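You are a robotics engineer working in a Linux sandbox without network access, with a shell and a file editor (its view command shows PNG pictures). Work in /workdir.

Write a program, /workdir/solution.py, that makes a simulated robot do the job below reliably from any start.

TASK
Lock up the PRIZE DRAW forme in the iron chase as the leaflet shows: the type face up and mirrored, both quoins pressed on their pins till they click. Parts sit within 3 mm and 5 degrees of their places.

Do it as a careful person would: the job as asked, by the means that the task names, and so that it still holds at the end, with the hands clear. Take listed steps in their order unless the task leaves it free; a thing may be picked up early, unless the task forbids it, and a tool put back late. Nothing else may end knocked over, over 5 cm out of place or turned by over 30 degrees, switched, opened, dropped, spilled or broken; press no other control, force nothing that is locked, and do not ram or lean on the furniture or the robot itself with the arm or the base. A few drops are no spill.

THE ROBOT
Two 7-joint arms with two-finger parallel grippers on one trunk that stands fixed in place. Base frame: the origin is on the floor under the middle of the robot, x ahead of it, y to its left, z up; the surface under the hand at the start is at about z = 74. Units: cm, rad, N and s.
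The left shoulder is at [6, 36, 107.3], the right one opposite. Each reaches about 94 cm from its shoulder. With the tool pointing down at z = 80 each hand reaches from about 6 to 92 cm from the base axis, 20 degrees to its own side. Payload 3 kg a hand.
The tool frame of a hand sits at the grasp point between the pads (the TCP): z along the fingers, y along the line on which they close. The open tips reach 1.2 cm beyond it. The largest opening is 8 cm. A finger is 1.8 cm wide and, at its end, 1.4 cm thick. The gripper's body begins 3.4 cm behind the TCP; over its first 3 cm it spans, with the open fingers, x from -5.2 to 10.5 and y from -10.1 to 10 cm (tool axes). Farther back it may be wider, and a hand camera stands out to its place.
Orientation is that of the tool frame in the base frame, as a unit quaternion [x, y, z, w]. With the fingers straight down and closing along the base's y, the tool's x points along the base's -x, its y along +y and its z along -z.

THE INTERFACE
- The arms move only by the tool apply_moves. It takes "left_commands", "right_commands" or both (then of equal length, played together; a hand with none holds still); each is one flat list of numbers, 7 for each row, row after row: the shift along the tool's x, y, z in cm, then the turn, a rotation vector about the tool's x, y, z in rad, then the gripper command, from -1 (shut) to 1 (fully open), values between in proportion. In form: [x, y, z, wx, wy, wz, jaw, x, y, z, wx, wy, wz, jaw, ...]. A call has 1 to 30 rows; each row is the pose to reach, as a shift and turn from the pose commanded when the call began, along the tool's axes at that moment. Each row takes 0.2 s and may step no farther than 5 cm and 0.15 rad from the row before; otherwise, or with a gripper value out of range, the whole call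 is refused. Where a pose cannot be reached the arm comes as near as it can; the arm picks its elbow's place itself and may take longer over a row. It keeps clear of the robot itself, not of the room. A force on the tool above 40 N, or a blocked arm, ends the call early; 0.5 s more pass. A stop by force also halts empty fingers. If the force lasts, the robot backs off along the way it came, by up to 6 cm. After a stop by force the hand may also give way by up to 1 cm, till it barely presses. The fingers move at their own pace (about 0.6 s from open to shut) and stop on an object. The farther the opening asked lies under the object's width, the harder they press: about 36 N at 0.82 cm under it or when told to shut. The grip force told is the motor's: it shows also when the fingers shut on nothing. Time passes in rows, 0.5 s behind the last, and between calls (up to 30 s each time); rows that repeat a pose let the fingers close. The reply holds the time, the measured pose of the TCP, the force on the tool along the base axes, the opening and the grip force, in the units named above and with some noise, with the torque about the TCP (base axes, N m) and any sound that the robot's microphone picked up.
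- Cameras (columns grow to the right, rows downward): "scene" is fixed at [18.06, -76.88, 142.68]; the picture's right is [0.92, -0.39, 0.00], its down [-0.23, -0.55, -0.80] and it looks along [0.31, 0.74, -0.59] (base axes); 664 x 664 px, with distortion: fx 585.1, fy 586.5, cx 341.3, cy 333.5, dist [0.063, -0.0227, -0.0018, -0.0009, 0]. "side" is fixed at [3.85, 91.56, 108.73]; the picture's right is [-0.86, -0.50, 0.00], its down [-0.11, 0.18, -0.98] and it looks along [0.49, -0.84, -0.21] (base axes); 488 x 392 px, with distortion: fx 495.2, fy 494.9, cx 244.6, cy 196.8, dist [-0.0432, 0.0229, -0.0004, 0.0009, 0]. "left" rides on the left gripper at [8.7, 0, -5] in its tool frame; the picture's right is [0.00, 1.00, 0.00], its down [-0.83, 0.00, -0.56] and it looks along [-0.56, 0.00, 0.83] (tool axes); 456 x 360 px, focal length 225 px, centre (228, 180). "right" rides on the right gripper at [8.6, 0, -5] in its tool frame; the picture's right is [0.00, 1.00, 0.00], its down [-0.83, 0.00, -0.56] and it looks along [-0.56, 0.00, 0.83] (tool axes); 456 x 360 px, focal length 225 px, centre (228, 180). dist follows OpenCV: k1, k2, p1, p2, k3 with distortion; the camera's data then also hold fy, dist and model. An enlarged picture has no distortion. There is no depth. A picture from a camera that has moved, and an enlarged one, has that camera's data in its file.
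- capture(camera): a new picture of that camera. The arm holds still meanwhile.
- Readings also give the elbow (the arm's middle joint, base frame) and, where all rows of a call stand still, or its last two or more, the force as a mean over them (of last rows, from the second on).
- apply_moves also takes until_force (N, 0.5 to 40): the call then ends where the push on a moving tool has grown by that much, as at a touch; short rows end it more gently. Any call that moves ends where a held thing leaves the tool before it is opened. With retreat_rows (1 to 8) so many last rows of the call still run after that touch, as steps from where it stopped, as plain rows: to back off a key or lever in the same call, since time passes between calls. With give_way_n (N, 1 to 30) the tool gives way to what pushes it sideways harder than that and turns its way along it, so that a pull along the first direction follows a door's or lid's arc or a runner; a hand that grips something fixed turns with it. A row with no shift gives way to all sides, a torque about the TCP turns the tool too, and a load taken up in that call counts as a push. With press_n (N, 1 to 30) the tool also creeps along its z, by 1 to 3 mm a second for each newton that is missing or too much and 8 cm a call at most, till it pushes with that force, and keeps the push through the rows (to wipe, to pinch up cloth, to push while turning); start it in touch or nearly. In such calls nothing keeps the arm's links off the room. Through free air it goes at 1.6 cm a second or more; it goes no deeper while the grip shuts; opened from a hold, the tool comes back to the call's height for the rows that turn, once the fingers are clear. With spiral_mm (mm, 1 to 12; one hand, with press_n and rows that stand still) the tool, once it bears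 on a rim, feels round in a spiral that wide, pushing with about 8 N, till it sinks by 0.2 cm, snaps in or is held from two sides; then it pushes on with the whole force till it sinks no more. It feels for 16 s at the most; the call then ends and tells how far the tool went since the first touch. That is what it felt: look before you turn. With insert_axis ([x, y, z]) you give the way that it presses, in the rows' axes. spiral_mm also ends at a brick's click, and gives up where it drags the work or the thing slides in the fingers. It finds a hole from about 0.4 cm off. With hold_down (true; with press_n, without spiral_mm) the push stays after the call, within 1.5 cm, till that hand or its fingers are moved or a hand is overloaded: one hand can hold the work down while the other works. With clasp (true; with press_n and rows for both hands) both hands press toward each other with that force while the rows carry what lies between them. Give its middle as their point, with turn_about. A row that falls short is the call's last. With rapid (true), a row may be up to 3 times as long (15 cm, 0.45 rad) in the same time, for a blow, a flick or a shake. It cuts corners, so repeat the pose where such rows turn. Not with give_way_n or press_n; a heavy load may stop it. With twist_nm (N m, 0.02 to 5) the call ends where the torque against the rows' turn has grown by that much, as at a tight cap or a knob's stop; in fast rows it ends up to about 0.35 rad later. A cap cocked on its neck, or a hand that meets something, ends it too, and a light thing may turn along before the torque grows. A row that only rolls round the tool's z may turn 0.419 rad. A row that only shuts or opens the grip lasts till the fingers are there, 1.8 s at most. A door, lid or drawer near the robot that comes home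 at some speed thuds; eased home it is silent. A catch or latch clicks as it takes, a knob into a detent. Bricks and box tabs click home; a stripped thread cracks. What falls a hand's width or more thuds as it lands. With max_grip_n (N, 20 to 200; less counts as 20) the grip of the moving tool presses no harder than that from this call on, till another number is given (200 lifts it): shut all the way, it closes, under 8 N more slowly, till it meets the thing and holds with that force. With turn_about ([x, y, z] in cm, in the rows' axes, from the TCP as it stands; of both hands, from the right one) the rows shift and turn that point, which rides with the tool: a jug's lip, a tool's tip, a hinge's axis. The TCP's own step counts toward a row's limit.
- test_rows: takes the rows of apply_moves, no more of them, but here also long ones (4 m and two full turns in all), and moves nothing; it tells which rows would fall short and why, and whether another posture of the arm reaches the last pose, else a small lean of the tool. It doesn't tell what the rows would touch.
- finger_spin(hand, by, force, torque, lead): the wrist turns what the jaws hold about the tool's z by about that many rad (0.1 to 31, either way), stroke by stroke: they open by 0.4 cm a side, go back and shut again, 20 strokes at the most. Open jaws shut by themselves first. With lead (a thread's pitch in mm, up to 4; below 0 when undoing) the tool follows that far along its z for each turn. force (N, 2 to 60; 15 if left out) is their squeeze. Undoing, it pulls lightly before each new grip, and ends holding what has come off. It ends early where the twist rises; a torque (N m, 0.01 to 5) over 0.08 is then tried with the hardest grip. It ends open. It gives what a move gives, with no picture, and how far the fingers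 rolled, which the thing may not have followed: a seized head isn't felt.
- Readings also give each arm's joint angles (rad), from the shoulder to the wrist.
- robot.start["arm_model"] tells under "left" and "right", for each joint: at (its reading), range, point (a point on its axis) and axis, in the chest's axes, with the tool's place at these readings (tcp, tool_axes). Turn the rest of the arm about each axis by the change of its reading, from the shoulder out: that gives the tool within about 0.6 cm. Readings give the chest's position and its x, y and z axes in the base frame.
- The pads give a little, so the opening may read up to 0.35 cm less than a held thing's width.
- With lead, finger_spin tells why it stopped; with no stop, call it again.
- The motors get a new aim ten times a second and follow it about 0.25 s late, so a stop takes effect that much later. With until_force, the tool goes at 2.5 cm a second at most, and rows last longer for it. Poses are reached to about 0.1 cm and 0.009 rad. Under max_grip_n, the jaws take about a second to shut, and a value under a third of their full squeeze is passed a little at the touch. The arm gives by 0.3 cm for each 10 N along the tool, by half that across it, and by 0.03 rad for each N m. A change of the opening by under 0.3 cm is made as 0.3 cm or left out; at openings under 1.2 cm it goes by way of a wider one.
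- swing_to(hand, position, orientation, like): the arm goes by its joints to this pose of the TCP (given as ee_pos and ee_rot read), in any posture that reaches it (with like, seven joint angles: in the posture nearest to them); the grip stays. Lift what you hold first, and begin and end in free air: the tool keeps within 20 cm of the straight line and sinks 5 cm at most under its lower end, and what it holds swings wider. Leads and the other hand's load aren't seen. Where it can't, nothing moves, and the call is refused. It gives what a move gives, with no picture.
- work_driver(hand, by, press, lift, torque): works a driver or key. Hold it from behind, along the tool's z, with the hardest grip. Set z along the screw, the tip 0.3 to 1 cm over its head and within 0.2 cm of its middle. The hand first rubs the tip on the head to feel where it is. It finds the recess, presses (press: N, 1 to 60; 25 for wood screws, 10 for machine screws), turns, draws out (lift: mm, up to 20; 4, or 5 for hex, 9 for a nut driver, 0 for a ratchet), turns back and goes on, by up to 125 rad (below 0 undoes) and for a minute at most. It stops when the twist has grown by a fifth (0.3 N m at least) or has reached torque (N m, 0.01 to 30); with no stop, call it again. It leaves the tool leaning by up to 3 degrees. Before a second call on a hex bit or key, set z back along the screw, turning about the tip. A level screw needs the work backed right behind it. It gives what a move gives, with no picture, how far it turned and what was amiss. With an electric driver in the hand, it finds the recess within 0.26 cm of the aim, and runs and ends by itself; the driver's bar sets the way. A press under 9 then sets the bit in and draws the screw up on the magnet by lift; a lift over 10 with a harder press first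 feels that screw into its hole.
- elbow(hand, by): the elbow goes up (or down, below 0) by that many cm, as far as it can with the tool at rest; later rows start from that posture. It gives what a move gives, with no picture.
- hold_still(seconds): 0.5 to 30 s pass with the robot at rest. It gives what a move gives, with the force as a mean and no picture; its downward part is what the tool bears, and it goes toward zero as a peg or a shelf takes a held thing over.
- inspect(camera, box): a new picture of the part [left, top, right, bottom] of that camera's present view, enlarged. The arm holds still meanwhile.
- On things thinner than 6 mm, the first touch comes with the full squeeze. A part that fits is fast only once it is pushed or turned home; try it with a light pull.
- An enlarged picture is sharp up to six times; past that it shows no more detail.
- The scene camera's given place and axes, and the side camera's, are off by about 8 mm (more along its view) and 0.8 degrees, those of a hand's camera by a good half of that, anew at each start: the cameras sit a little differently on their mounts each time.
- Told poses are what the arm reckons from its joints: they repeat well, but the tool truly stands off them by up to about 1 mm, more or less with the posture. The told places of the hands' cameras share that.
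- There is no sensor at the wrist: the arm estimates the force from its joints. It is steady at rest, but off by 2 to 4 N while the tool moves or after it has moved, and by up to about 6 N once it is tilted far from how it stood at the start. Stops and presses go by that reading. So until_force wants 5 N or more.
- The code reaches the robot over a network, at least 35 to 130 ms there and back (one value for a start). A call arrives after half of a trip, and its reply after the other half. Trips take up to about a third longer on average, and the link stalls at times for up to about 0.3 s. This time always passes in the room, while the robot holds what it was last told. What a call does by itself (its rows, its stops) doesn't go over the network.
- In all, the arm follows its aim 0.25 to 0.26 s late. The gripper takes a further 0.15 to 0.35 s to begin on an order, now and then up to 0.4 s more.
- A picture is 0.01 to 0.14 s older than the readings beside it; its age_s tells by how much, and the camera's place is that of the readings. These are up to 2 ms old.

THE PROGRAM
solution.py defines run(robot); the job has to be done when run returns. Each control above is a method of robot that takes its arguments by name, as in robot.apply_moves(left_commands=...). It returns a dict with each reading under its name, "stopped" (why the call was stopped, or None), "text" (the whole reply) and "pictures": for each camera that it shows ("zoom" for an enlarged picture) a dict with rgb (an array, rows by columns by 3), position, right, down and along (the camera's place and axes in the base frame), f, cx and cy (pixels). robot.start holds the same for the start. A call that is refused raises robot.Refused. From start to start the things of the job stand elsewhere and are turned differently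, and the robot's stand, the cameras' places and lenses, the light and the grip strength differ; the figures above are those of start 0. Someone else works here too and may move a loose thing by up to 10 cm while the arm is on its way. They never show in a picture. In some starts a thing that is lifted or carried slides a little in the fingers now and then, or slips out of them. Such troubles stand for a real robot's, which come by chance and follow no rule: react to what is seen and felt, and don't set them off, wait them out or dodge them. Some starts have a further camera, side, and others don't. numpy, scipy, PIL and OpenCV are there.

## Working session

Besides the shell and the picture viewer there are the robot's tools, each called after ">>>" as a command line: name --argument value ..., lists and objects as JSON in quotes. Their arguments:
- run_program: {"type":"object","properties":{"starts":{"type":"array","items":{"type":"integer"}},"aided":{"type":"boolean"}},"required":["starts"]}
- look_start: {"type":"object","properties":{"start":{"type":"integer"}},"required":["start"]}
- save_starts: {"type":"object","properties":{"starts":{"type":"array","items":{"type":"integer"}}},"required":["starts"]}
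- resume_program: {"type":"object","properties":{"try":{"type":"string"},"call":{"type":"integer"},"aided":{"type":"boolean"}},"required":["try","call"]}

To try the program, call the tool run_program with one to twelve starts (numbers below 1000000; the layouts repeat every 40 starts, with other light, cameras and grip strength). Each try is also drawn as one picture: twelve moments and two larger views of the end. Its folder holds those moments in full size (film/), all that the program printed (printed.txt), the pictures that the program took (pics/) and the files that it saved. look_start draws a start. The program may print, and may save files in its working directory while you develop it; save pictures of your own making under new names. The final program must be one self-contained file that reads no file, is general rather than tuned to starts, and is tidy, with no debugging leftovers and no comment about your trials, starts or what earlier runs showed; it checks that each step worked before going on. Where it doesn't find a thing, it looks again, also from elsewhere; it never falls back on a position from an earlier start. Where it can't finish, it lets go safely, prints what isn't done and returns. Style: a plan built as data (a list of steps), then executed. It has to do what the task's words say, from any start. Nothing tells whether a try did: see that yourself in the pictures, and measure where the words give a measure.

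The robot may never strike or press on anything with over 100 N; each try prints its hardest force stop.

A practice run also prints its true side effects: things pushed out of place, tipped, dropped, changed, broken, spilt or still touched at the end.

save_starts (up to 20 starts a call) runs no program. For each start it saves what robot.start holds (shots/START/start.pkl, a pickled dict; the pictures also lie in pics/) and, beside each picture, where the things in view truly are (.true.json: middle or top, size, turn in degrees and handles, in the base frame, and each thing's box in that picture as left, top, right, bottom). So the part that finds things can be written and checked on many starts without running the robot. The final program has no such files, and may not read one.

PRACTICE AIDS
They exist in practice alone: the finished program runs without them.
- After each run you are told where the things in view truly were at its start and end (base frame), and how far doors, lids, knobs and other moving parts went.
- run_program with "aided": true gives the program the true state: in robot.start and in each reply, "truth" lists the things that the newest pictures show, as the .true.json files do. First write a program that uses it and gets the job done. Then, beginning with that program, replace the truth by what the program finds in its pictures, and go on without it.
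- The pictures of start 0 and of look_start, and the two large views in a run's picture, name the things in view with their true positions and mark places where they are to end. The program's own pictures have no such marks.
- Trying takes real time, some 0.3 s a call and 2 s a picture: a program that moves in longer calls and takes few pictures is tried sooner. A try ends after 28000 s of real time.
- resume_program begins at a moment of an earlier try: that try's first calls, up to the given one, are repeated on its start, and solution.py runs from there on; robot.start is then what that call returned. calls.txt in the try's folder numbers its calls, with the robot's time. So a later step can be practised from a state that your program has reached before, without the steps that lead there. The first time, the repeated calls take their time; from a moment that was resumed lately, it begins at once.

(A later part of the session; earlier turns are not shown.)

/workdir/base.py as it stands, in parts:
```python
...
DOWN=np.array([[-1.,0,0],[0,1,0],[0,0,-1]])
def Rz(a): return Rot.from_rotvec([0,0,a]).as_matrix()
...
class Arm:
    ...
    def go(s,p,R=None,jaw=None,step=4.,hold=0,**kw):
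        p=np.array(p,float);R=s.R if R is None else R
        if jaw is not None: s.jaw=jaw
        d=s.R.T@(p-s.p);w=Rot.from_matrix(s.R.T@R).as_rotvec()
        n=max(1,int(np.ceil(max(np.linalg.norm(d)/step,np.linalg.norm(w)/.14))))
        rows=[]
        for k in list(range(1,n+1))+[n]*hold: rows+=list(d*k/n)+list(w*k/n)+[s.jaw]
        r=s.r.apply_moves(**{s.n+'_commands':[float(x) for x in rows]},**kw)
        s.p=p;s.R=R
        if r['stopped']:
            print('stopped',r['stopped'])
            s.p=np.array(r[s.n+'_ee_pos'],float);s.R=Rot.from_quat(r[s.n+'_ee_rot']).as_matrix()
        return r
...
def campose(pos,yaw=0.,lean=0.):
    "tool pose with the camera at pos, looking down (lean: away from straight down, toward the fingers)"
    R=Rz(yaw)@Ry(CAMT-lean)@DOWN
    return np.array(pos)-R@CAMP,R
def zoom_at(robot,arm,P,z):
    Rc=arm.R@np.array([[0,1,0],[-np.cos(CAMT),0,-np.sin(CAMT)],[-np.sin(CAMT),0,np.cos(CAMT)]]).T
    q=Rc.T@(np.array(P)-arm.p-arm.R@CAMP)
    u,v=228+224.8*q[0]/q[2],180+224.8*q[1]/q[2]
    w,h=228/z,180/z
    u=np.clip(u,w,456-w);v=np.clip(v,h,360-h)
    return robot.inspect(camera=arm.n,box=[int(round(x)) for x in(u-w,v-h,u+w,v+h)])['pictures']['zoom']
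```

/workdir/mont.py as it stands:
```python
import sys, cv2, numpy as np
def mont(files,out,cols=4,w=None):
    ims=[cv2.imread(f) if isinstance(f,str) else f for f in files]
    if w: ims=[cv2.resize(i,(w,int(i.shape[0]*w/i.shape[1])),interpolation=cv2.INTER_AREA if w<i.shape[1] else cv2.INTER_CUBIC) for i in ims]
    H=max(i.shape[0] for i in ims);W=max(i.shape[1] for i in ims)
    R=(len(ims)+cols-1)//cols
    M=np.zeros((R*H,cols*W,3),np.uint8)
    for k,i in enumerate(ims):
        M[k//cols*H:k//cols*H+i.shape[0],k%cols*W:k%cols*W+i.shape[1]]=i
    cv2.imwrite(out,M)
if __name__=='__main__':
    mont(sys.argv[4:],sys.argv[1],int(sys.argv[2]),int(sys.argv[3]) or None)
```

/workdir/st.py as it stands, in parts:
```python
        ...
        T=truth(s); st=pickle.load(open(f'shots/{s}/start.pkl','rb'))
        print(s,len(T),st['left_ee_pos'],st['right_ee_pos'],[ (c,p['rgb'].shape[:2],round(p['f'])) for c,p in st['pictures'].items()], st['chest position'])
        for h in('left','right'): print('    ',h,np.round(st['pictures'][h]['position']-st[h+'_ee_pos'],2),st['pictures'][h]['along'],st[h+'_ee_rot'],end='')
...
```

View /workdir/v/m.png

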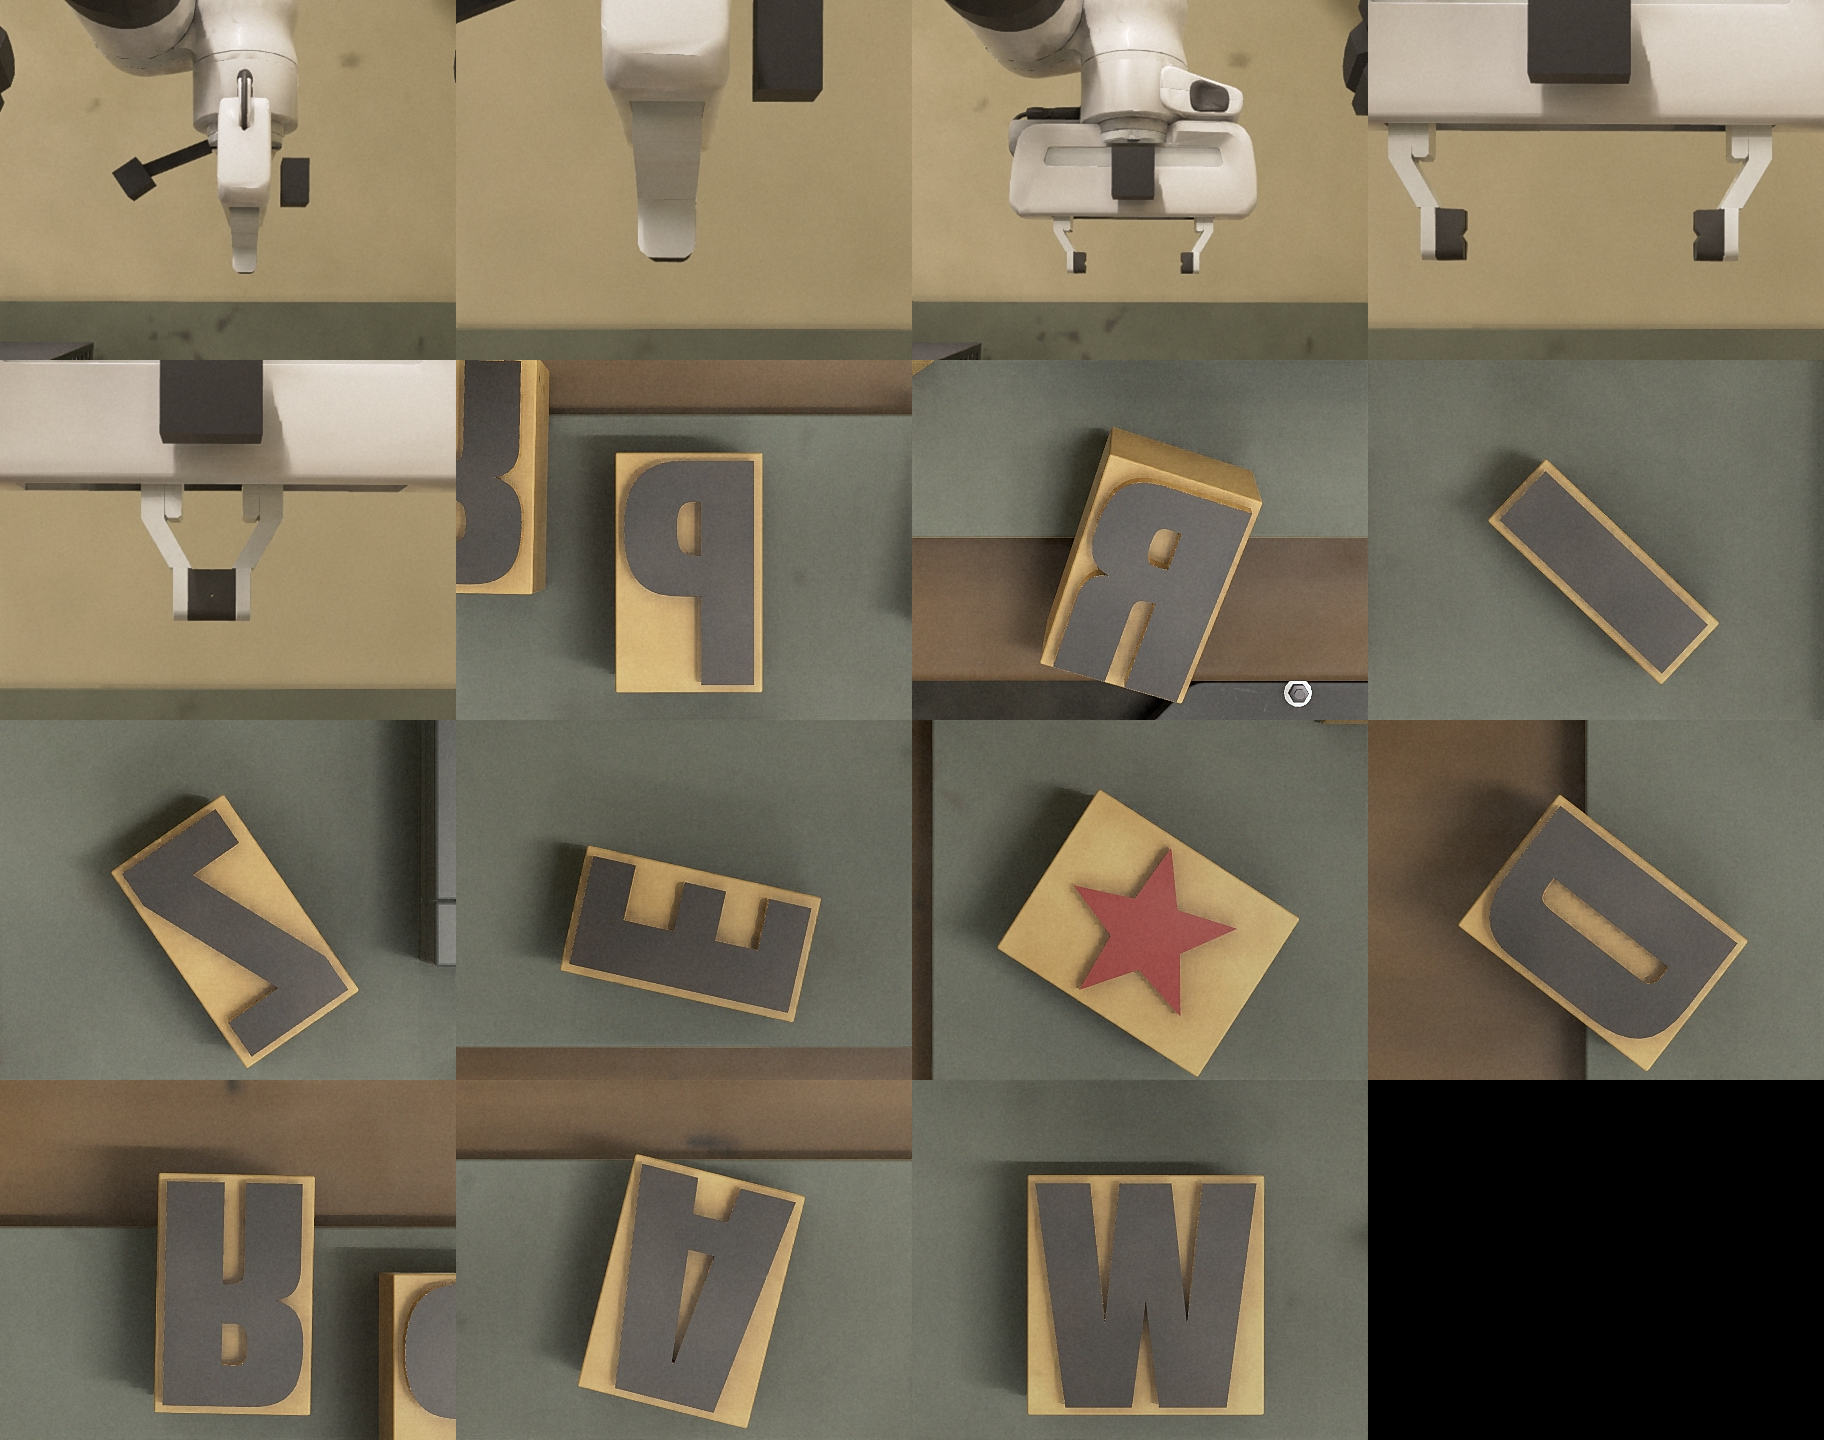

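View /workdir/v/m2.png

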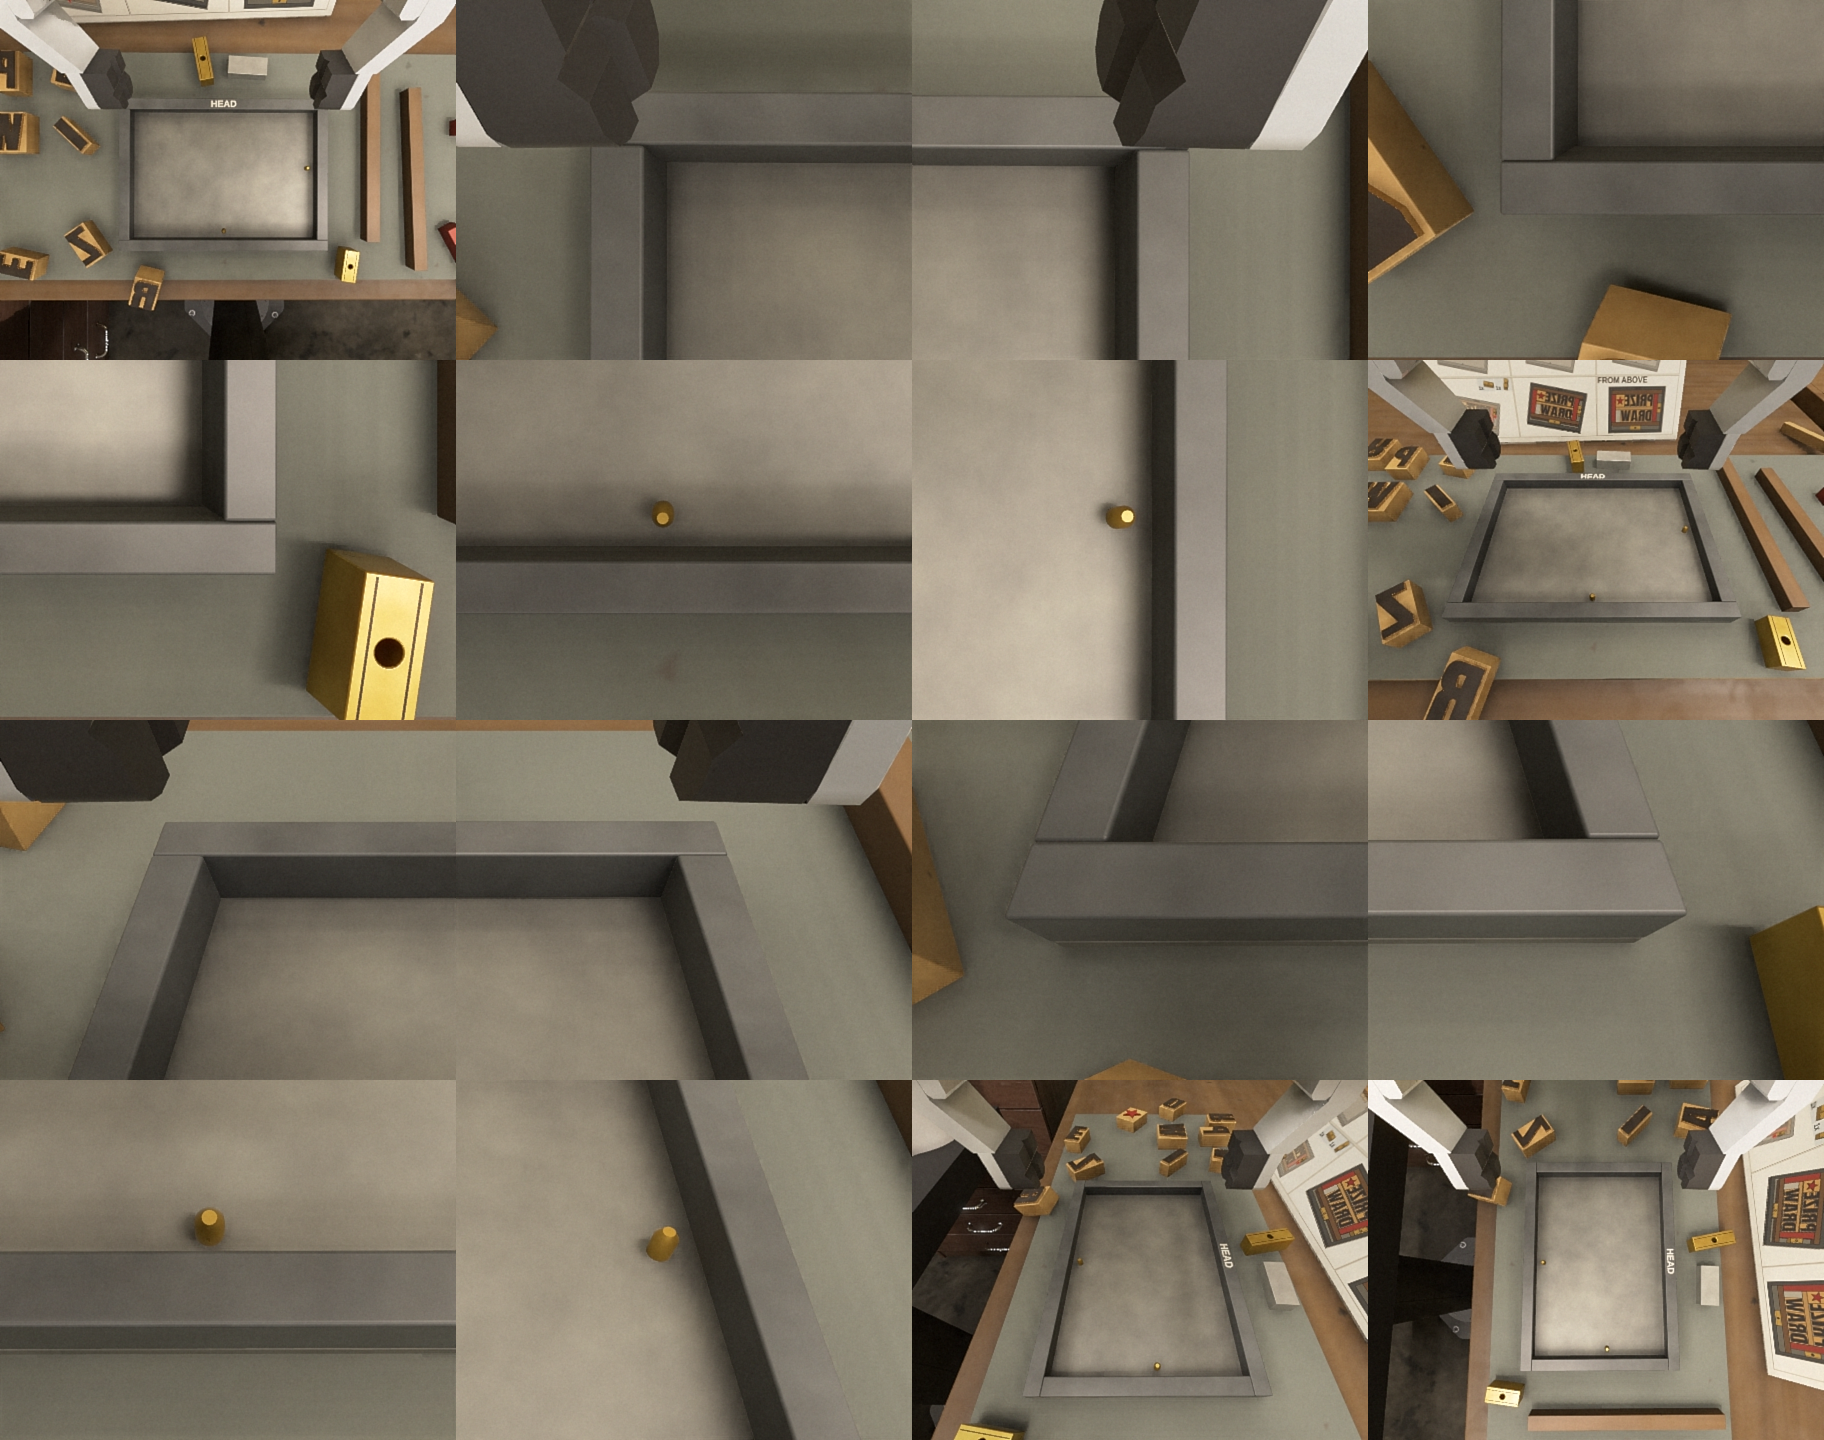

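```bash
cd /workdir; cat > fitchase.py <<'E'
import pickle,cv2,numpy as np
from scipy.ndimage import map_coordinates
from scipy.optimize import least_squares
from base import *
from mont import mont
D=[d for d in pickle.load(open('runs/005_start0/D.pkl','rb')) if d['tag'] in('chase','corner')]
def cam(p,c):
    R=np.array([p['right'],p['down'],p['along']]).T
    R=Rot.from_matrix(R).as_matrix()
    return p['position']+R@c[:3],R@Rot.from_rotvec(c[3:6]).as_matrix()
def proj(p,c,P):
    o,R=cam(p,c);q=(P-o)@R
    return q[:,:2]/q[:,2:]*p['f']*(1+c[6])+[p['cx']-.5,p['cy']-.5]
def segs(t):
    x,y,z,a,li,wi,th,h=t[:8];S=[]
    for l,w,zz in[(li,wi,z),(li+2*th,wi+2*th,z),(li,wi,z-h)]:
        C=np.array([[l/2,w/2,0],[l/2,-w/2,0],[-l/2,-w/2,0],[-l/2,w/2,0]])@Rz(a).T+[x,y,zz]
        S+=[(C[i],C[(i+1)%4]) for i in range(4)]
    return np.array(S)
s=np.linspace(.02,.98,60)
def pts(t):
    S=segs(t);return (S[:,0,None]*(1-s[:,None])+S[:,1,None]*s[:,None]).reshape(-1,3),np.repeat((S[:,1]-S[:,0])*.001,len(s),0)
# hand-picked corners for the first guess (rotated montage coordinates)
def un(k,x,y): return (k,455-(x-k%4*456),359-(y-k//4*360))
man={(0,0):[un(1,642,145),un(8,203,856),un(15,1535,1171)],(1,0):[un(2,1138,151),un(9,680,856),un(15,1883,1358)],(2,0):[un(4,227,520),un(11,1590,838),un(15,1531,1358)],(3,0):[un(3,1553,160),un(10,1108,840),un(15,1535,1171)]}
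man[(0,0)][2]=un(15,1878,1171)
man={(0,0):[un(1,642,145),un(8,203,856)],(1,0):[un(2,1138,151),un(9,680,856)],(2,0):[un(4,227,520),un(11,1590,838),un(15,1531,1358)],(3,0):[un(3,1553,160),un(10,1108,840),un(15,1535,1171)],(8,0):[un(1,667,164),un(8,220,897)],(6,0):[un(4,275,573),un(11,1686,910)]}
def r0(v):
    S=segs(v);return np.concatenate([proj(D[k]['pic'],v[8:],S[i][None])[0]-[u,w] for i,l in man.items() for k,u,w in l]+[v[8:11]*2,v[11:14]*100,v[14:]*1e4])
v=least_squares(r0,np.r_[49,4,77,0,17,24,1.4,1.6,np.zeros(7)]).x;print(v.round(3))
for rng in(4,2.5,2,1.5):
    P,T=pts(v);M=[]
    for d in D:
        p=d['pic'];g=cv2.GaussianBlur(p['rgb'].astype(np.float32),(0,0),.8)
        u=proj(p,v[8:],P);t=proj(p,v[8:],P+T)-u;t/=np.linalg.norm(t,axis=1)[:,None];n=t[:,::-1]*[1,-1]
        rr=rng*(p['f']/225)**.7;o=np.arange(-rr-1,rr+1.01,.25)
        Q=u[:,None,None]+o[None,:,None,None]*n[:,None,None]+np.arange(-3,4)[None,None,:,None]*t[:,None,None]
        I=np.stack([map_coordinates(g[...,c],[Q[...,1],Q[...,0]],order=3).mean(2) for c in range(3)],-1)
        G=np.linalg.norm(I[:,4:]-I[:,:-4],axis=2);k=G.argmax(1);kk=np.clip(k,1,G.shape[1]-2);i=np.arange(len(k))
        a,b,c=G[i,kk-1],G[i,kk],G[i,kk+1];off=o[kk+2]+.125*(a-c)/(a-2*b+c-1e-9)
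        ok=(k==kk)&(b>4)&(u>8).all(1)&(u<[448,352]).all(1)
        oc=cam(p,v[8:])[0];X=P+(oc-P)*((v[2]-P[:,2])/(oc[2]-P[:,2]))[:,None];X=(X-v[:3])@Rz(v[3])
        ok[480:]&=((abs(X[:,0])<v[4]/2-.15)&(abs(X[:,1])<v[5]/2-.15))[480:]
        M.append((ok,u+off[:,None]*n,n))
    def res(v,split=False):
        P,_=pts(v);r=[((proj(d['pic'],v[8:],P[ok])-m[ok])*n[ok]).sum(1)*(225/d['pic']['f'])**.6 for d,(ok,m,n) in zip(D,M)]
        return r if split else np.concatenate(r)
    v=least_squares(res,v,loss='cauchy',f_scale=.2,x_scale='jac').x
    print(v.round(4),np.median(abs(res(v))))
print([round(float(np.median(abs(r))),2) for r in res(v,True)])
def tri(l):
    f=lambda X:np.concatenate([proj(D[k]['pic'],v[8:],X[None])[0]-[u,w] for k,u,w in l])
    X=least_squares(f,[49,4,76.]);return ((X.x-v[:3])@Rz(v[3])).round(3),X.fun.round(1)
print('foot pin top',tri([un(5,662.5,518),un(12,209,1217)]),'side',tri([un(6,1127,516),un(13,669,1233)]))
np.save('cal0.npy',v)
E
python3 fitchase.py
```

```text
[ 4.9876e+01  4.0640e+00  7.7153e+01 -3.0000e-03  1.6856e+01  2.4334e+01
  1.3290e+00  1.4940e+00 -1.7000e-01  2.2800e-01 -2.7400e-01  0.0000e+00
 -5.0000e-03  2.0000e-03  0.0000e+00]
[ 4.99500e+01  4.06040e+00  7.70943e+01  0.00000e+00  1.66840e+01
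  2.39140e+01  1.31870e+00  1.50310e+00 -2.42800e-01  2.67100e-01
  2.13900e-01 -6.00000e-04 -3.50000e-03 -8.00000e-04  4.00000e-04] 0.2378263555481714
[ 4.99495e+01  4.06020e+00  7.70939e+01  2.00000e-04  1.66863e+01
  2.39192e+01  1.31940e+00  1.50240e+00 -2.41600e-01  2.65700e-01
  2.12800e-01 -6.00000e-04 -3.50000e-03 -1.00000e-03  3.00000e-04] 0.1863476848778286
[ 4.99496e+01  4.05990e+00  7.70937e+01  3.00000e-04  1.66834e+01
  2.39144e+01  1.31930e+00  1.50230e+00 -2.41900e-01  2.66500e-01
  2.14100e-01 -6.00000e-04 -3.50000e-03 -1.10000e-03  4.00000e-04] 0.1764871627423371
[ 4.99504e+01  4.06030e+00  7.70961e+01  2.00000e-04  1.66868e+01
  2.39205e+01  1.32080e+00  1.50270e+00 -2.41700e-01  2.65500e-01
  2.09900e-01 -6.00000e-04 -3.50000e-03 -1.00000e-03  2.00000e-04] 0.17118546653147093
[0.09, 0.14, 0.16, 0.29, 0.35, 0.16, 0.21, 0.16, 0.14, 0.24, 0.38, 0.6, 0.38, 0.12, 0.12, 0.16, 0.13, 0.16, 0.13, 0.22, 0.52, 0.15, 0.25, 0.15, 0.26, 0.3]
foot pin top (array([-7.408,  0.008, -0.7  ]), array([-0.2,  0. ,  0.1,  0. ])) side (array([  0.9  , -11.033,  -0.783]), array([-0., -0.,  0., -0.]))
```

```bash
cd /workdir; cat base.py > solution.py; cat >> solution.py <<'E'
def run(robot):
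    R=Arm(robot,'right');L=Arm(robot,'left')
    D=[]
    def keep(tag,arm,r,p): D.append(dict(tag=tag,hand=arm.n,read={k:v for k,v in r.items() if k not in('pictures',)},cmd=(arm.p,arm.R),pic=p))
    def say(tag,r): print(tag,r['time'],r['right_ee_pos'],r['right_ft_force'],r['right_width'],r['right_gripper_force'],[l for l in r['text'].split('\n') if not l.startswith(('left_','right_e','right_w','right_g','right_j','right_ft_force:','time','chest','right joints'))]); return r
    J=lambda w:w/4-1
    L.go([46,42,106])
    c=np.array([49.95,4.06,0])
    R.go(c+[0,0,80],jaw=-1)
    say('floor',R.go(c+[0,0,76],step=.2,until_force=6))
    say('hold',robot.hold_still(seconds=.5))
    R.go(c+[0,0,77.2]); say('free',R.go(c+[0,10,77.2]))
    say('left wall',R.go(c+[0,11.2,77.2],step=.08,until_force=10))
    say('hold',robot.hold_still(seconds=.5))
    say('free',R.go(c+[-3,-10,77.2]))
    say('right wall',R.go(c+[-3,-11.2,77.2],step=.08,until_force=10))
    say('hold',robot.hold_still(seconds=.5))
    R.go(c+[-3,-9,77.2]);R.go(c+[-3,-9,85],jaw=J(3.5))
    r=R.go([53.2,-15.5,82]); keep('pre',R,r,robot.capture(camera='right')['pictures']['right'])
    say('down',R.go([53.2,-15.5,76.8]))
    say('shut',R.go([53.2,-15.5,76.8],jaw=-1))
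    r=say('lift',R.go([53.2,-15.5,83])); keep('held',R,r,robot.capture(camera='right')['pictures']['right'])
    a=np.pi/2
    r=R.go(c+[2,0,83],Rz(a-.35)@DOWN); keep('held',R,r,robot.capture(camera='right')['pictures']['right'])
    say('in',R.go(c+[2,0,77.3],step=.5,until_force=8))
    r=say('turn',R.go(c+[2,0,77.3],Rz(a-.15)@DOWN))
    r=say('turn',R.go(c+[3,0,77.3],Rz(a-.07)@DOWN))
    r=say('turn',R.go(c+[3,0,77.3],Rz(a)@DOWN)); keep('held',R,r,robot.capture(camera='right')['pictures']['right'])
    say('open',R.go(c+[3,0,77.3],jaw=J(2.4)))
    R.go(c+[3,0,80]);R.go(c+[0,0,80],jaw=-1);R.go(c+[0,0,77.2]);R.go(c+[4.8,0,77.2],step=1)
    say('push',R.go(c+[6,0,77.2],step=.1,until_force=6))
    say('hold',robot.hold_still(seconds=.5))
    R.go(c+[4,0,77.2]);R.go(c+[4,0,85],jaw=1)
    for P in([57.5,16,77],[57.5,-7.9,77],[65,6.6,77],[38.8,-12,77],[42.5,4.06,76],[50.85,-7,76]):
        p,Rr=campose(np.array(P)+[0,0,20])
        r=R.go(p,Rr,hold=2); keep('end',R,r,zoom_at(robot,R,P,5))
    pickle.dump(D,open('D.pkl','wb'))
E
```

```text
(no output)
```

>>> run_program --starts '[0]' --aided true

```text
start 0: the program ran to its end; ended at 62 s after 47 calls; force stops 1, the hardest at 128 N; side effects: none; picture: runs/006_start0/film.png
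truly, at the start (base frame, cm): letter p block middle [63.1, 31.5, 76.4], turned -90.0 degrees; letter r block middle [35.0, 14.1, 76.2], turned -107.0 degrees; letter i block middle [55.0, 23.2, 76.4], turned -43.0 degrees; letter z block middle [41.0, 21.6, 76.4], turned -55.0 degrees; letter e block middle [38.4, 30.3, 76.4], turned 167.0 degrees; star ornament middle [48.0, 38.0, 76.4], turned -33.0 degrees; letter d block middle [56.5, 42.6, 76.4], turned -38.0 degrees; letter r block middle [65.2, 36.4, 76.4], turned 89.0 degrees; letter a block middle [63.7, 23.6, 76.4], turned 76.0 degrees; letter w block middle [55.3, 31.5, 76.4], turned -90.0 degrees; metal quad middle [64.2, 0.9, 76.0], turned -3.0 degrees; long furniture bar middle [53.2, -15.5, 76.0], turned 0.0 degrees; long furniture bar middle [49.5, -21.3, 76.0], turned -178.0 degrees; thin reglet middle [67.6, -34.4, 75.9], turned -163.0 degrees; short furniture bar middle [56.3, -32.6, 76.0], turned -2.0 degrees; short furniture bar middle [38.2, -28.9, 76.0], turned 118.0 degrees
truly, at the end (base frame, cm): letter p block middle [63.1, 31.5, 76.4], turned -90.0 degrees; letter r block middle [35.0, 14.1, 76.2], turned -107.0 degrees; letter i block middle [55.0, 23.2, 76.4], turned -43.0 degrees; letter z block middle [41.0, 21.6, 76.4], turned -55.0 degrees; letter e block middle [38.4, 30.3, 76.4], turned 167.0 degrees; star ornament middle [48.0, 38.0, 76.4], turned -33.0 degrees; letter d block middle [56.5, 42.6, 76.4], turned -38.0 degrees; letter r block middle [65.2, 36.4, 76.4], turned 89.0 degrees; letter a block middle [63.7, 23.6, 76.4], turned 76.0 degrees; letter w block middle [55.3, 31.5, 76.4], turned -90.0 degrees; metal quad middle [64.2, 0.9, 76.0], turned -3.0 degrees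; long furniture bar middle [47.5, -16.1, 76.0], turned 1.0 degrees; long furniture bar middle [49.5, -21.3, 76.0], turned -178.0 degrees; thin reglet middle [67.6, -34.4, 75.9], turned -163.0 degrees; short furniture bar middle [56.3, -32.6, 76.0], turned -2.0 degrees; short furniture bar middle [38.2, -28.9, 76.0], turned 118.0 degrees
.9] 0.0 28.0 ["stopped in row 18 (right hand): the force on the tool changed by as much as was asked; the commanded pose now lies on the row's line, as far along as the tool got"]
hold 8.9 [50.1, 4.02, 76.82] [1.0, -1.8, -2.0] 0.0 28.1 ['right_mean force: [0.97, -1.88, -1.83]']
free 11.8 [49.82, 14.01, 77.18] [1.4, -0.7, -1.2] 0.0 28.1 []
stopped stopped in row 13 (right hand): the force on the tool changed by as much as was asked; the commanded pose now lies on the row's line, as far along as the tool got
left wall 14.9 [49.74, 14.71, 77.24] [-1.1, -1.6, -1.1] 0.0 27.9 ["stopped in row 13 (right hand): the force on the tool changed by as much as was asked; the commanded pose now lies on the row's line, as far along as the tool got"]
hold 16.0 [49.76, 14.71, 77.24] [-0.8, -1.1, -1.1] 0.0 28.2 ['right_mean force: [-1.08, -1.38, -0.92]']
free 17.8 [47.0, -5.97, 77.15] [-0.2, -1.4, -2.3] 0.0 27.8 []
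right wall 21.3 [47.06, -6.81, 77.17] [-0.8, 7.5, -4.1] 0.0 27.9 []
hold 22.4 [47.06, -6.81, 77.17] [-0.9, 7.2, -3.9] 0.0 27.7 ['right_mean force: [-0.92, 7.32, -3.8]']
stopped stopped in row 2 (right hand): the force on the tool passed its limit at 128 N (the readings are from after the stop); the commanded pose is now the measured one
down 26.6 [53.39, -15.54, 78.0] [0.9, -2.4, 1.1] 3.51 0.1 ['stops so far: 1, the hardest at 128 N', 'stopped in row 2 (right hand): the force on the tool passed its limit at 128 N (the readings are from after the stop); the commanded pose is now the measured one']
shut 27.9 [53.56, -15.34, 77.99] [-0.7, -2.8, 25.4] 0.0 28.2 ['stops so far: 1, the hardest at 128 N']
lift 28.9 [53.17, -15.48, 82.96] [0.7, -2.0, -0.1] 0.0 27.9 ['stops so far: 1, the hardest at 128 N']
in 34.3 [51.94, 4.13, 77.3] [0.3, -0.8, -0.1] 0.0 27.7 ['stops so far: 1, the hardest at 128 N']
turn 35.3 [51.93, 4.15, 77.33] [0.3, -2.2, -2.1] 0.0 28.0 ['stops so far: 1, the hardest at 128 N']
turn 36.1 [52.86, 4.12, 77.34] [0.0, -0.9, -2.3] 0.0 27.4 ['stops so far: 1, the hardest at 128 N']
turn 36.8 [52.88, 4.09, 77.35] [-0.1, -0.5, -2.3] 0.0 28.0 ['stops so far: 1, the hardest at 128 N']
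open 38.1 [52.89, 4.09, 77.35] [-0.1, -0.4, -2.4] 2.4 0.0 ['right_mean force: [-0.1, -0.42, -2.36]', 'stops so far: 1, the hardest at 128 N']
push 45.5 [55.91, 4.1, 77.21] [2.1, -1.9, -0.4] 0.0 28.2 ['stops so far: 1, the hardest at 128 N']
hold 46.6 [55.92, 4.11, 77.23] [2.1, -1.9, -0.4] 0.0 27.6 ['right_mean force: [2.12, -1.92, -0.38]', 'stops so far: 1, the hardest at 128 N']
```

```bash
cd /workdir; head -12 runs/006_start0/printed.txt; python3 -c "
import cv2,pickle
from mont import mont
D=pickle.load(open('runs/006_start0/D.pkl','rb'))
f=lambda d:d['pic']['rgb'][::-1,::-1,::-1]
mont([f(d) for d in D],'v/m.png',4)
"
```

```text
stopped stopped in row 18 (right hand): the force on the tool changed by as much as was asked; the commanded pose now lies on the row's line, as far along as the tool got
floor 7.9 [50.09, 4.01, 76.82] [1.1, -1.8, -1.9] 0.0 28.0 ["stopped in row 18 (right hand): the force on the tool changed by as much as was asked; the commanded pose now lies on the row's line, as far along as the tool got"]
hold 8.9 [50.1, 4.02, 76.82] [1.0, -1.8, -2.0] 0.0 28.1 ['right_mean force: [0.97, -1.88, -1.83]']
free 11.8 [49.82, 14.01, 77.18] [1.4, -0.7, -1.2] 0.0 28.1 []
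stopped stopped in row 13 (right hand): the force on the tool changed by as much as was asked; the commanded pose now lies on the row's line, as far along as the tool got
left wall 14.9 [49.74, 14.71, 77.24] [-1.1, -1.6, -1.1] 0.0 27.9 ["stopped in row 13 (right hand): the force on the tool changed by as much as was asked; the commanded pose now lies on the row's line, as far along as the tool got"]
hold 16.0 [49.76, 14.71, 77.24] [-0.8, -1.1, -1.1] 0.0 28.2 ['right_mean force: [-1.08, -1.38, -0.92]']
free 17.8 [47.0, -5.97, 77.15] [-0.2, -1.4, -2.3] 0.0 27.8 []
right wall 21.3 [47.06, -6.81, 77.17] [-0.8, 7.5, -4.1] 0.0 27.9 []
hold 22.4 [47.06, -6.81, 77.17] [-0.9, 7.2, -3.9] 0.0 27.7 ['right_mean force: [-0.92, 7.32, -3.8]']
stopped stopped in row 2 (right hand): the force on the tool passed its limit at 128 N (the readings are from after the stop); the commanded pose is now the measured one
down 26.6 [53.39, -15.54, 78.0] [0.9, -2.4, 1.1] 3.51 0.1 ['stops so far: 1, the hardest at 128 N', 'stopped in row 2 (right hand): the force on the tool passed its limit at 128 N (the readings are from after the stop); the commanded pose is now the measured one']
```

View /workdir/v/m.png

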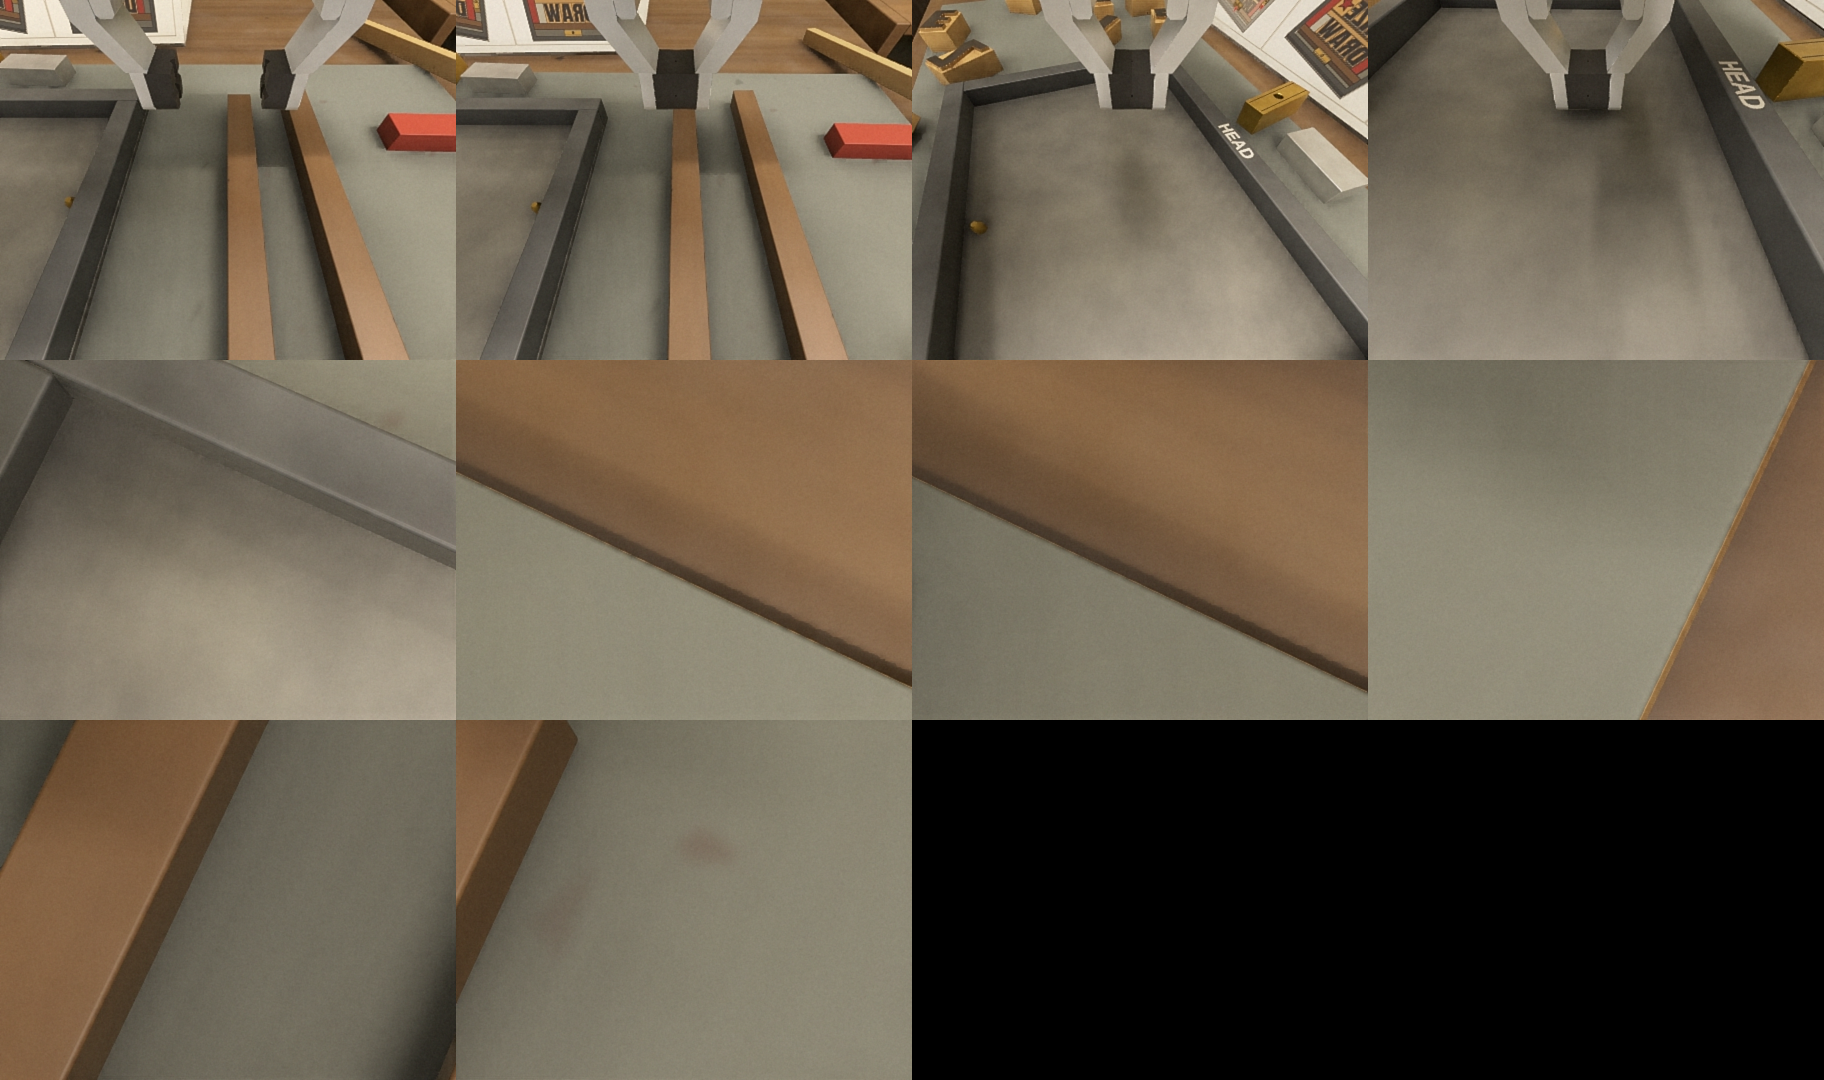

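```bash
cd /workdir; python3 -c "
import pickle
from base import *
D=pickle.load(open('runs/006_start0/D.pkl','rb'))
for d in D:
    r=d['read'];print(r['time'],r['right_ee_pos'],d['cmd'][0].round(2),Rot.from_matrix(Rot.from_quat(r['right_ee_rot']).as_matrix()@d['cmd'][1].T).as_rotvec().round(3),r['right_joint angles'],r.get(\"right joints allow a turn about the tool's z of\"))
print(D[4]['read']['text'][-700:])
print(D[2]['read']['text'][-400:])
"
```

```text
25.4 [53.37, -15.48, 81.95] [ 53.2 -15.5  82. ] [0.002 0.004 0.004] [0.314, 0.367, 0.087, 2.337, -0.066, 0.44, 0.456] [2.443, -4.712]
28.9 [53.17, -15.48, 82.96] [ 53.2 -15.5  83. ] [-0.    -0.002  0.002] [0.321, 0.337, 0.084, 2.344, -0.068, 0.464, 0.463] [2.443, -4.712]
31.3 [51.89, 4.14, 82.97] [51.95  4.06 83.  ] [ 0.001 -0.002  0.005] [0.384, 0.567, 0.339, 1.983, -0.305, 0.637, -0.304] [3.142, -3.84]
36.8 [52.88, 4.09, 77.35] [52.95  4.06 77.3 ] [ 0.003 -0.003  0.007] [0.349, 0.717, 0.353, 1.918, -0.429, 0.576, -0.59] [3.491, -3.491]
50.8 [59.45, 12.39, 87.11] [61.91 16.   87.99] [ 0.136 -0.139  0.442] [0.613, 1.309, 0.25, 0.445, -0.037, 1.794, 0.253] [1.92, -4.014]
53.2 [69.85, -8.99, 84.63] [61.91 -7.9  87.99] [ 0.136 -0.137  0.442] [0.314, 1.079, 0.131, 0.913, -0.044, 1.593, -0.065] [2.269, -3.84]
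54.4 [69.86, -4.6, 85.32] [69.41  6.6  87.99] [ 0.136 -0.137  0.442] [0.389, 1.279, 0.138, 0.529, -0.038, 1.773, -0.017] [2.094, -3.665]
57.7 [54.51, -32.16, 79.23] [ 43.21 -12.    87.99] [ 0.136 -0.137  0.442] [0.056, 0.522, 0.042, 2.086, -0.098, 0.977, -0.305] [3.142, -3.84]
59.7 [50.96, -16.04, 80.49] [46.91  4.06 86.99] [ 0.136 -0.137  0.442] [0.23, 0.511, 0.168, 2.073, -0.017, 1.002, -0.068] [2.793, -4.189]
61.5 [63.2, -22.5, 80.69] [55.26 -7.   86.99] [ 0.136 -0.137  0.442] [0.15, 0.735, 0.096, 1.648, -0.07, 1.208, -0.199] [2.793, -3.84]
38, -0.047, 1.03, -0.11]
left_elbow: [0.4, 36.5, 139.51]
right_ee_pos: [59.45, 12.39, 87.11]
right_ee_rot: [-0.229, 0.948, 0.0, -0.22]
right_ft_force: [2.3, -1.1, -2.3]
right_wrist_torque: [0.17, 0.14, -0.21]
right_width: 8.01
right_gripper_force: 0.0
right_joint angles: [0.613, 1.309, 0.25, 0.445, -0.037, 1.794, 0.253]
right_elbow: [31.51, -15.62, 107.7]
right hand out of reach, approached as far as the arm can: row 9 (row 9: the arm is stretched; short by 0.8 cm and 0.07 rad)
right joints allow a turn about the tool's z of: [1.92, -4.014]
chest position: [-0.02, -0.01, 107.3]
chest axes: [[1.0, 0.0, -0.0001], [0.0, 1.0, -0.0001], [0.0001, 0.0001, 1.0]]
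stops so far: 1, the hardest at 128 N
 -1.6]
right_wrist_torque: [0.37, 0.07, 0.01]
right_width: 0.0
right_gripper_force: 28.0
right_joint angles: [0.384, 0.567, 0.339, 1.983, -0.305, 0.637, -0.304]
right_elbow: [26.81, -24.61, 129.8]
right joints allow a turn about the tool's z of: [3.142, -3.84]
chest position: [-0.02, -0.02, 107.3]
chest axes: [[1.0, 0.0, 0.0], [0.0, 1.0, 0.0], [0.0, 0.0, 1.0]]
stops so far: 1, the hardest at 128 N
```

```bash
cd /workdir; python3 - <<'E'
s=open('base.py').read()
old=s[s.index("        s.p=p;s.R=R\n"):s.index("        return r\n")]
new='''        m=np.array(r[s.n+'_ee_pos'],float);M=Rot.from_quat(r[s.n+'_ee_rot']).as_matrix()
        if r['stopped'] and 'line' in r['stopped']:
            e=(p-s.p)/np.linalg.norm(p-s.p);s.p=s.p+e*((m-s.p)@e)
        elif r['stopped'] or 'out of reach' in r['text']:
            print('!!',r['stopped'],'short' );s.p=m;s.R=M
        elif 'press_n' in kw: s.p=m
        else: s.p=p;s.R=R
        s.m=m
'''
open('base.py','w').write(s.replace(old,new))
E
cat base.py > solution.py; cat >> solution.py <<'E'
def run(robot):
    R=Arm(robot,'right');L=Arm(robot,'left')
    D=[]
    def keep(tag,arm,r,p): D.append(dict(tag=tag,hand=arm.n,read={k:v for k,v in r.items() if k not in('pictures',)},cmd=(arm.p,arm.R),pic=p))
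    def say(tag,r): print(tag,r['time'],r['right_ee_pos'],(R.m-R.p).round(2),r['right_ft_force'],r['right_width'],r['right_gripper_force'],[l[:90] for l in r['text'].split('\n') if not l.startswith(('left_','right_','time','chest','right joints'))]); return r
    J=lambda w:w/4-1
    L.go([46,42,106])
    c=np.array([49.95,4.06,0])
    P=np.array([53.2,-15.5,76])
    for k in range(2):
        r=R.go(P+[0,0,8],jaw=J(3.5));q=robot.capture(camera='right')
        t=min((t for t in q['truth'] if 'long' in t['name']),key=lambda t:abs(t['centre'][1]-P[1]));P=np.array(t['centre']);print(P)
    R.go(P+[0,0,3],Rz(np.radians(t['yaw']))@DOWN)
    say('down',R.go(P+[0,0,.8],step=.5,until_force=8))
    say('shut',R.go(R.p,jaw=-1))
    r=say('lift',R.go(P+[0,0,7])); keep('held',R,r,robot.capture(camera='right')['pictures']['right'])
    a=np.pi/2
    r=R.go(c+[2,0,83],Rz(a-.35)@DOWN); keep('held',R,r,robot.capture(camera='right')['pictures']['right'])
    say('in',R.go(c+[2,0,77.3],step=.5,until_force=8))
    r=say('turn',R.go(c+[2,0,77.3],Rz(a-.15)@DOWN))
    r=say('turn',R.go(c+[3,0,77.3],Rz(a-.07)@DOWN))
    r=say('turn',R.go(c+[3,0,77.3],Rz(a)@DOWN)); keep('held',R,r,robot.capture(camera='right')['pictures']['right'])
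    say('open',R.go(c+[3,0,77.3],jaw=J(2.4)))
    R.go(c+[3,0,80]);R.go(c+[0,0,80],jaw=-1);R.go(c+[0,0,77.2],step=.5,until_force=8);R.go(c+[4.8,0,77.2],step=.5,until_force=8)
    say('push',R.go(c+[6,0,77.2],step=.1,until_force=6))
    R.go(c+[4,0,77.2]);R.go(c+[4,0,85],jaw=1)
    for P in([57.5,16,77],[57.5,-7.9,77],[65,6.6,77],[38.8,-12,77],[42.5,4.06,76],[50.85,-7,76]):
        p,Rr=campose(np.array(P)+[0,0,20],1.57)
        r=R.go(p,Rr,hold=2); keep('end',R,r,zoom_at(robot,R,P,5))
    for P in([65,6.6,76],[38.8,-12,76]):
        p,Rr=campose(np.array(P)+[-8,-12,14],1.0,.8)
        r=R.go(p,Rr,hold=2); keep('end',R,r,zoom_at(robot,R,P,5))
    R.go(c+[-3,-9,85],DOWN,jaw=-1)
    R.go(c+[-3,-9,77.2],step=.5,until_force=8)
    say('wall',R.go(c+[-3,-12,77.2],step=.15,until_force=30))
    R.go(c+[-3,-9,77.2]);R.go(c+[-3,-9,85],jaw=1)
    P=[50.85,-7,76]
    p,Rr=campose(np.array(P)+[0,0,20],1.57)
    r=R.go(p,Rr,hold=2); keep('end',R,r,zoom_at(robot,R,P,5))
    pickle.dump(D,open('D.pkl','wb'))
E
cat > show.py <<'E'
import cv2,pickle,sys,glob
from mont import mont
D=pickle.load(open(sorted(glob.glob('runs/*/D.pkl'))[-1],'rb'))
mont([d['pic']['rgb'][::-1,::-1,::-1] for d in D],'v/m.png',4)
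E
```

```text
(no output)
```

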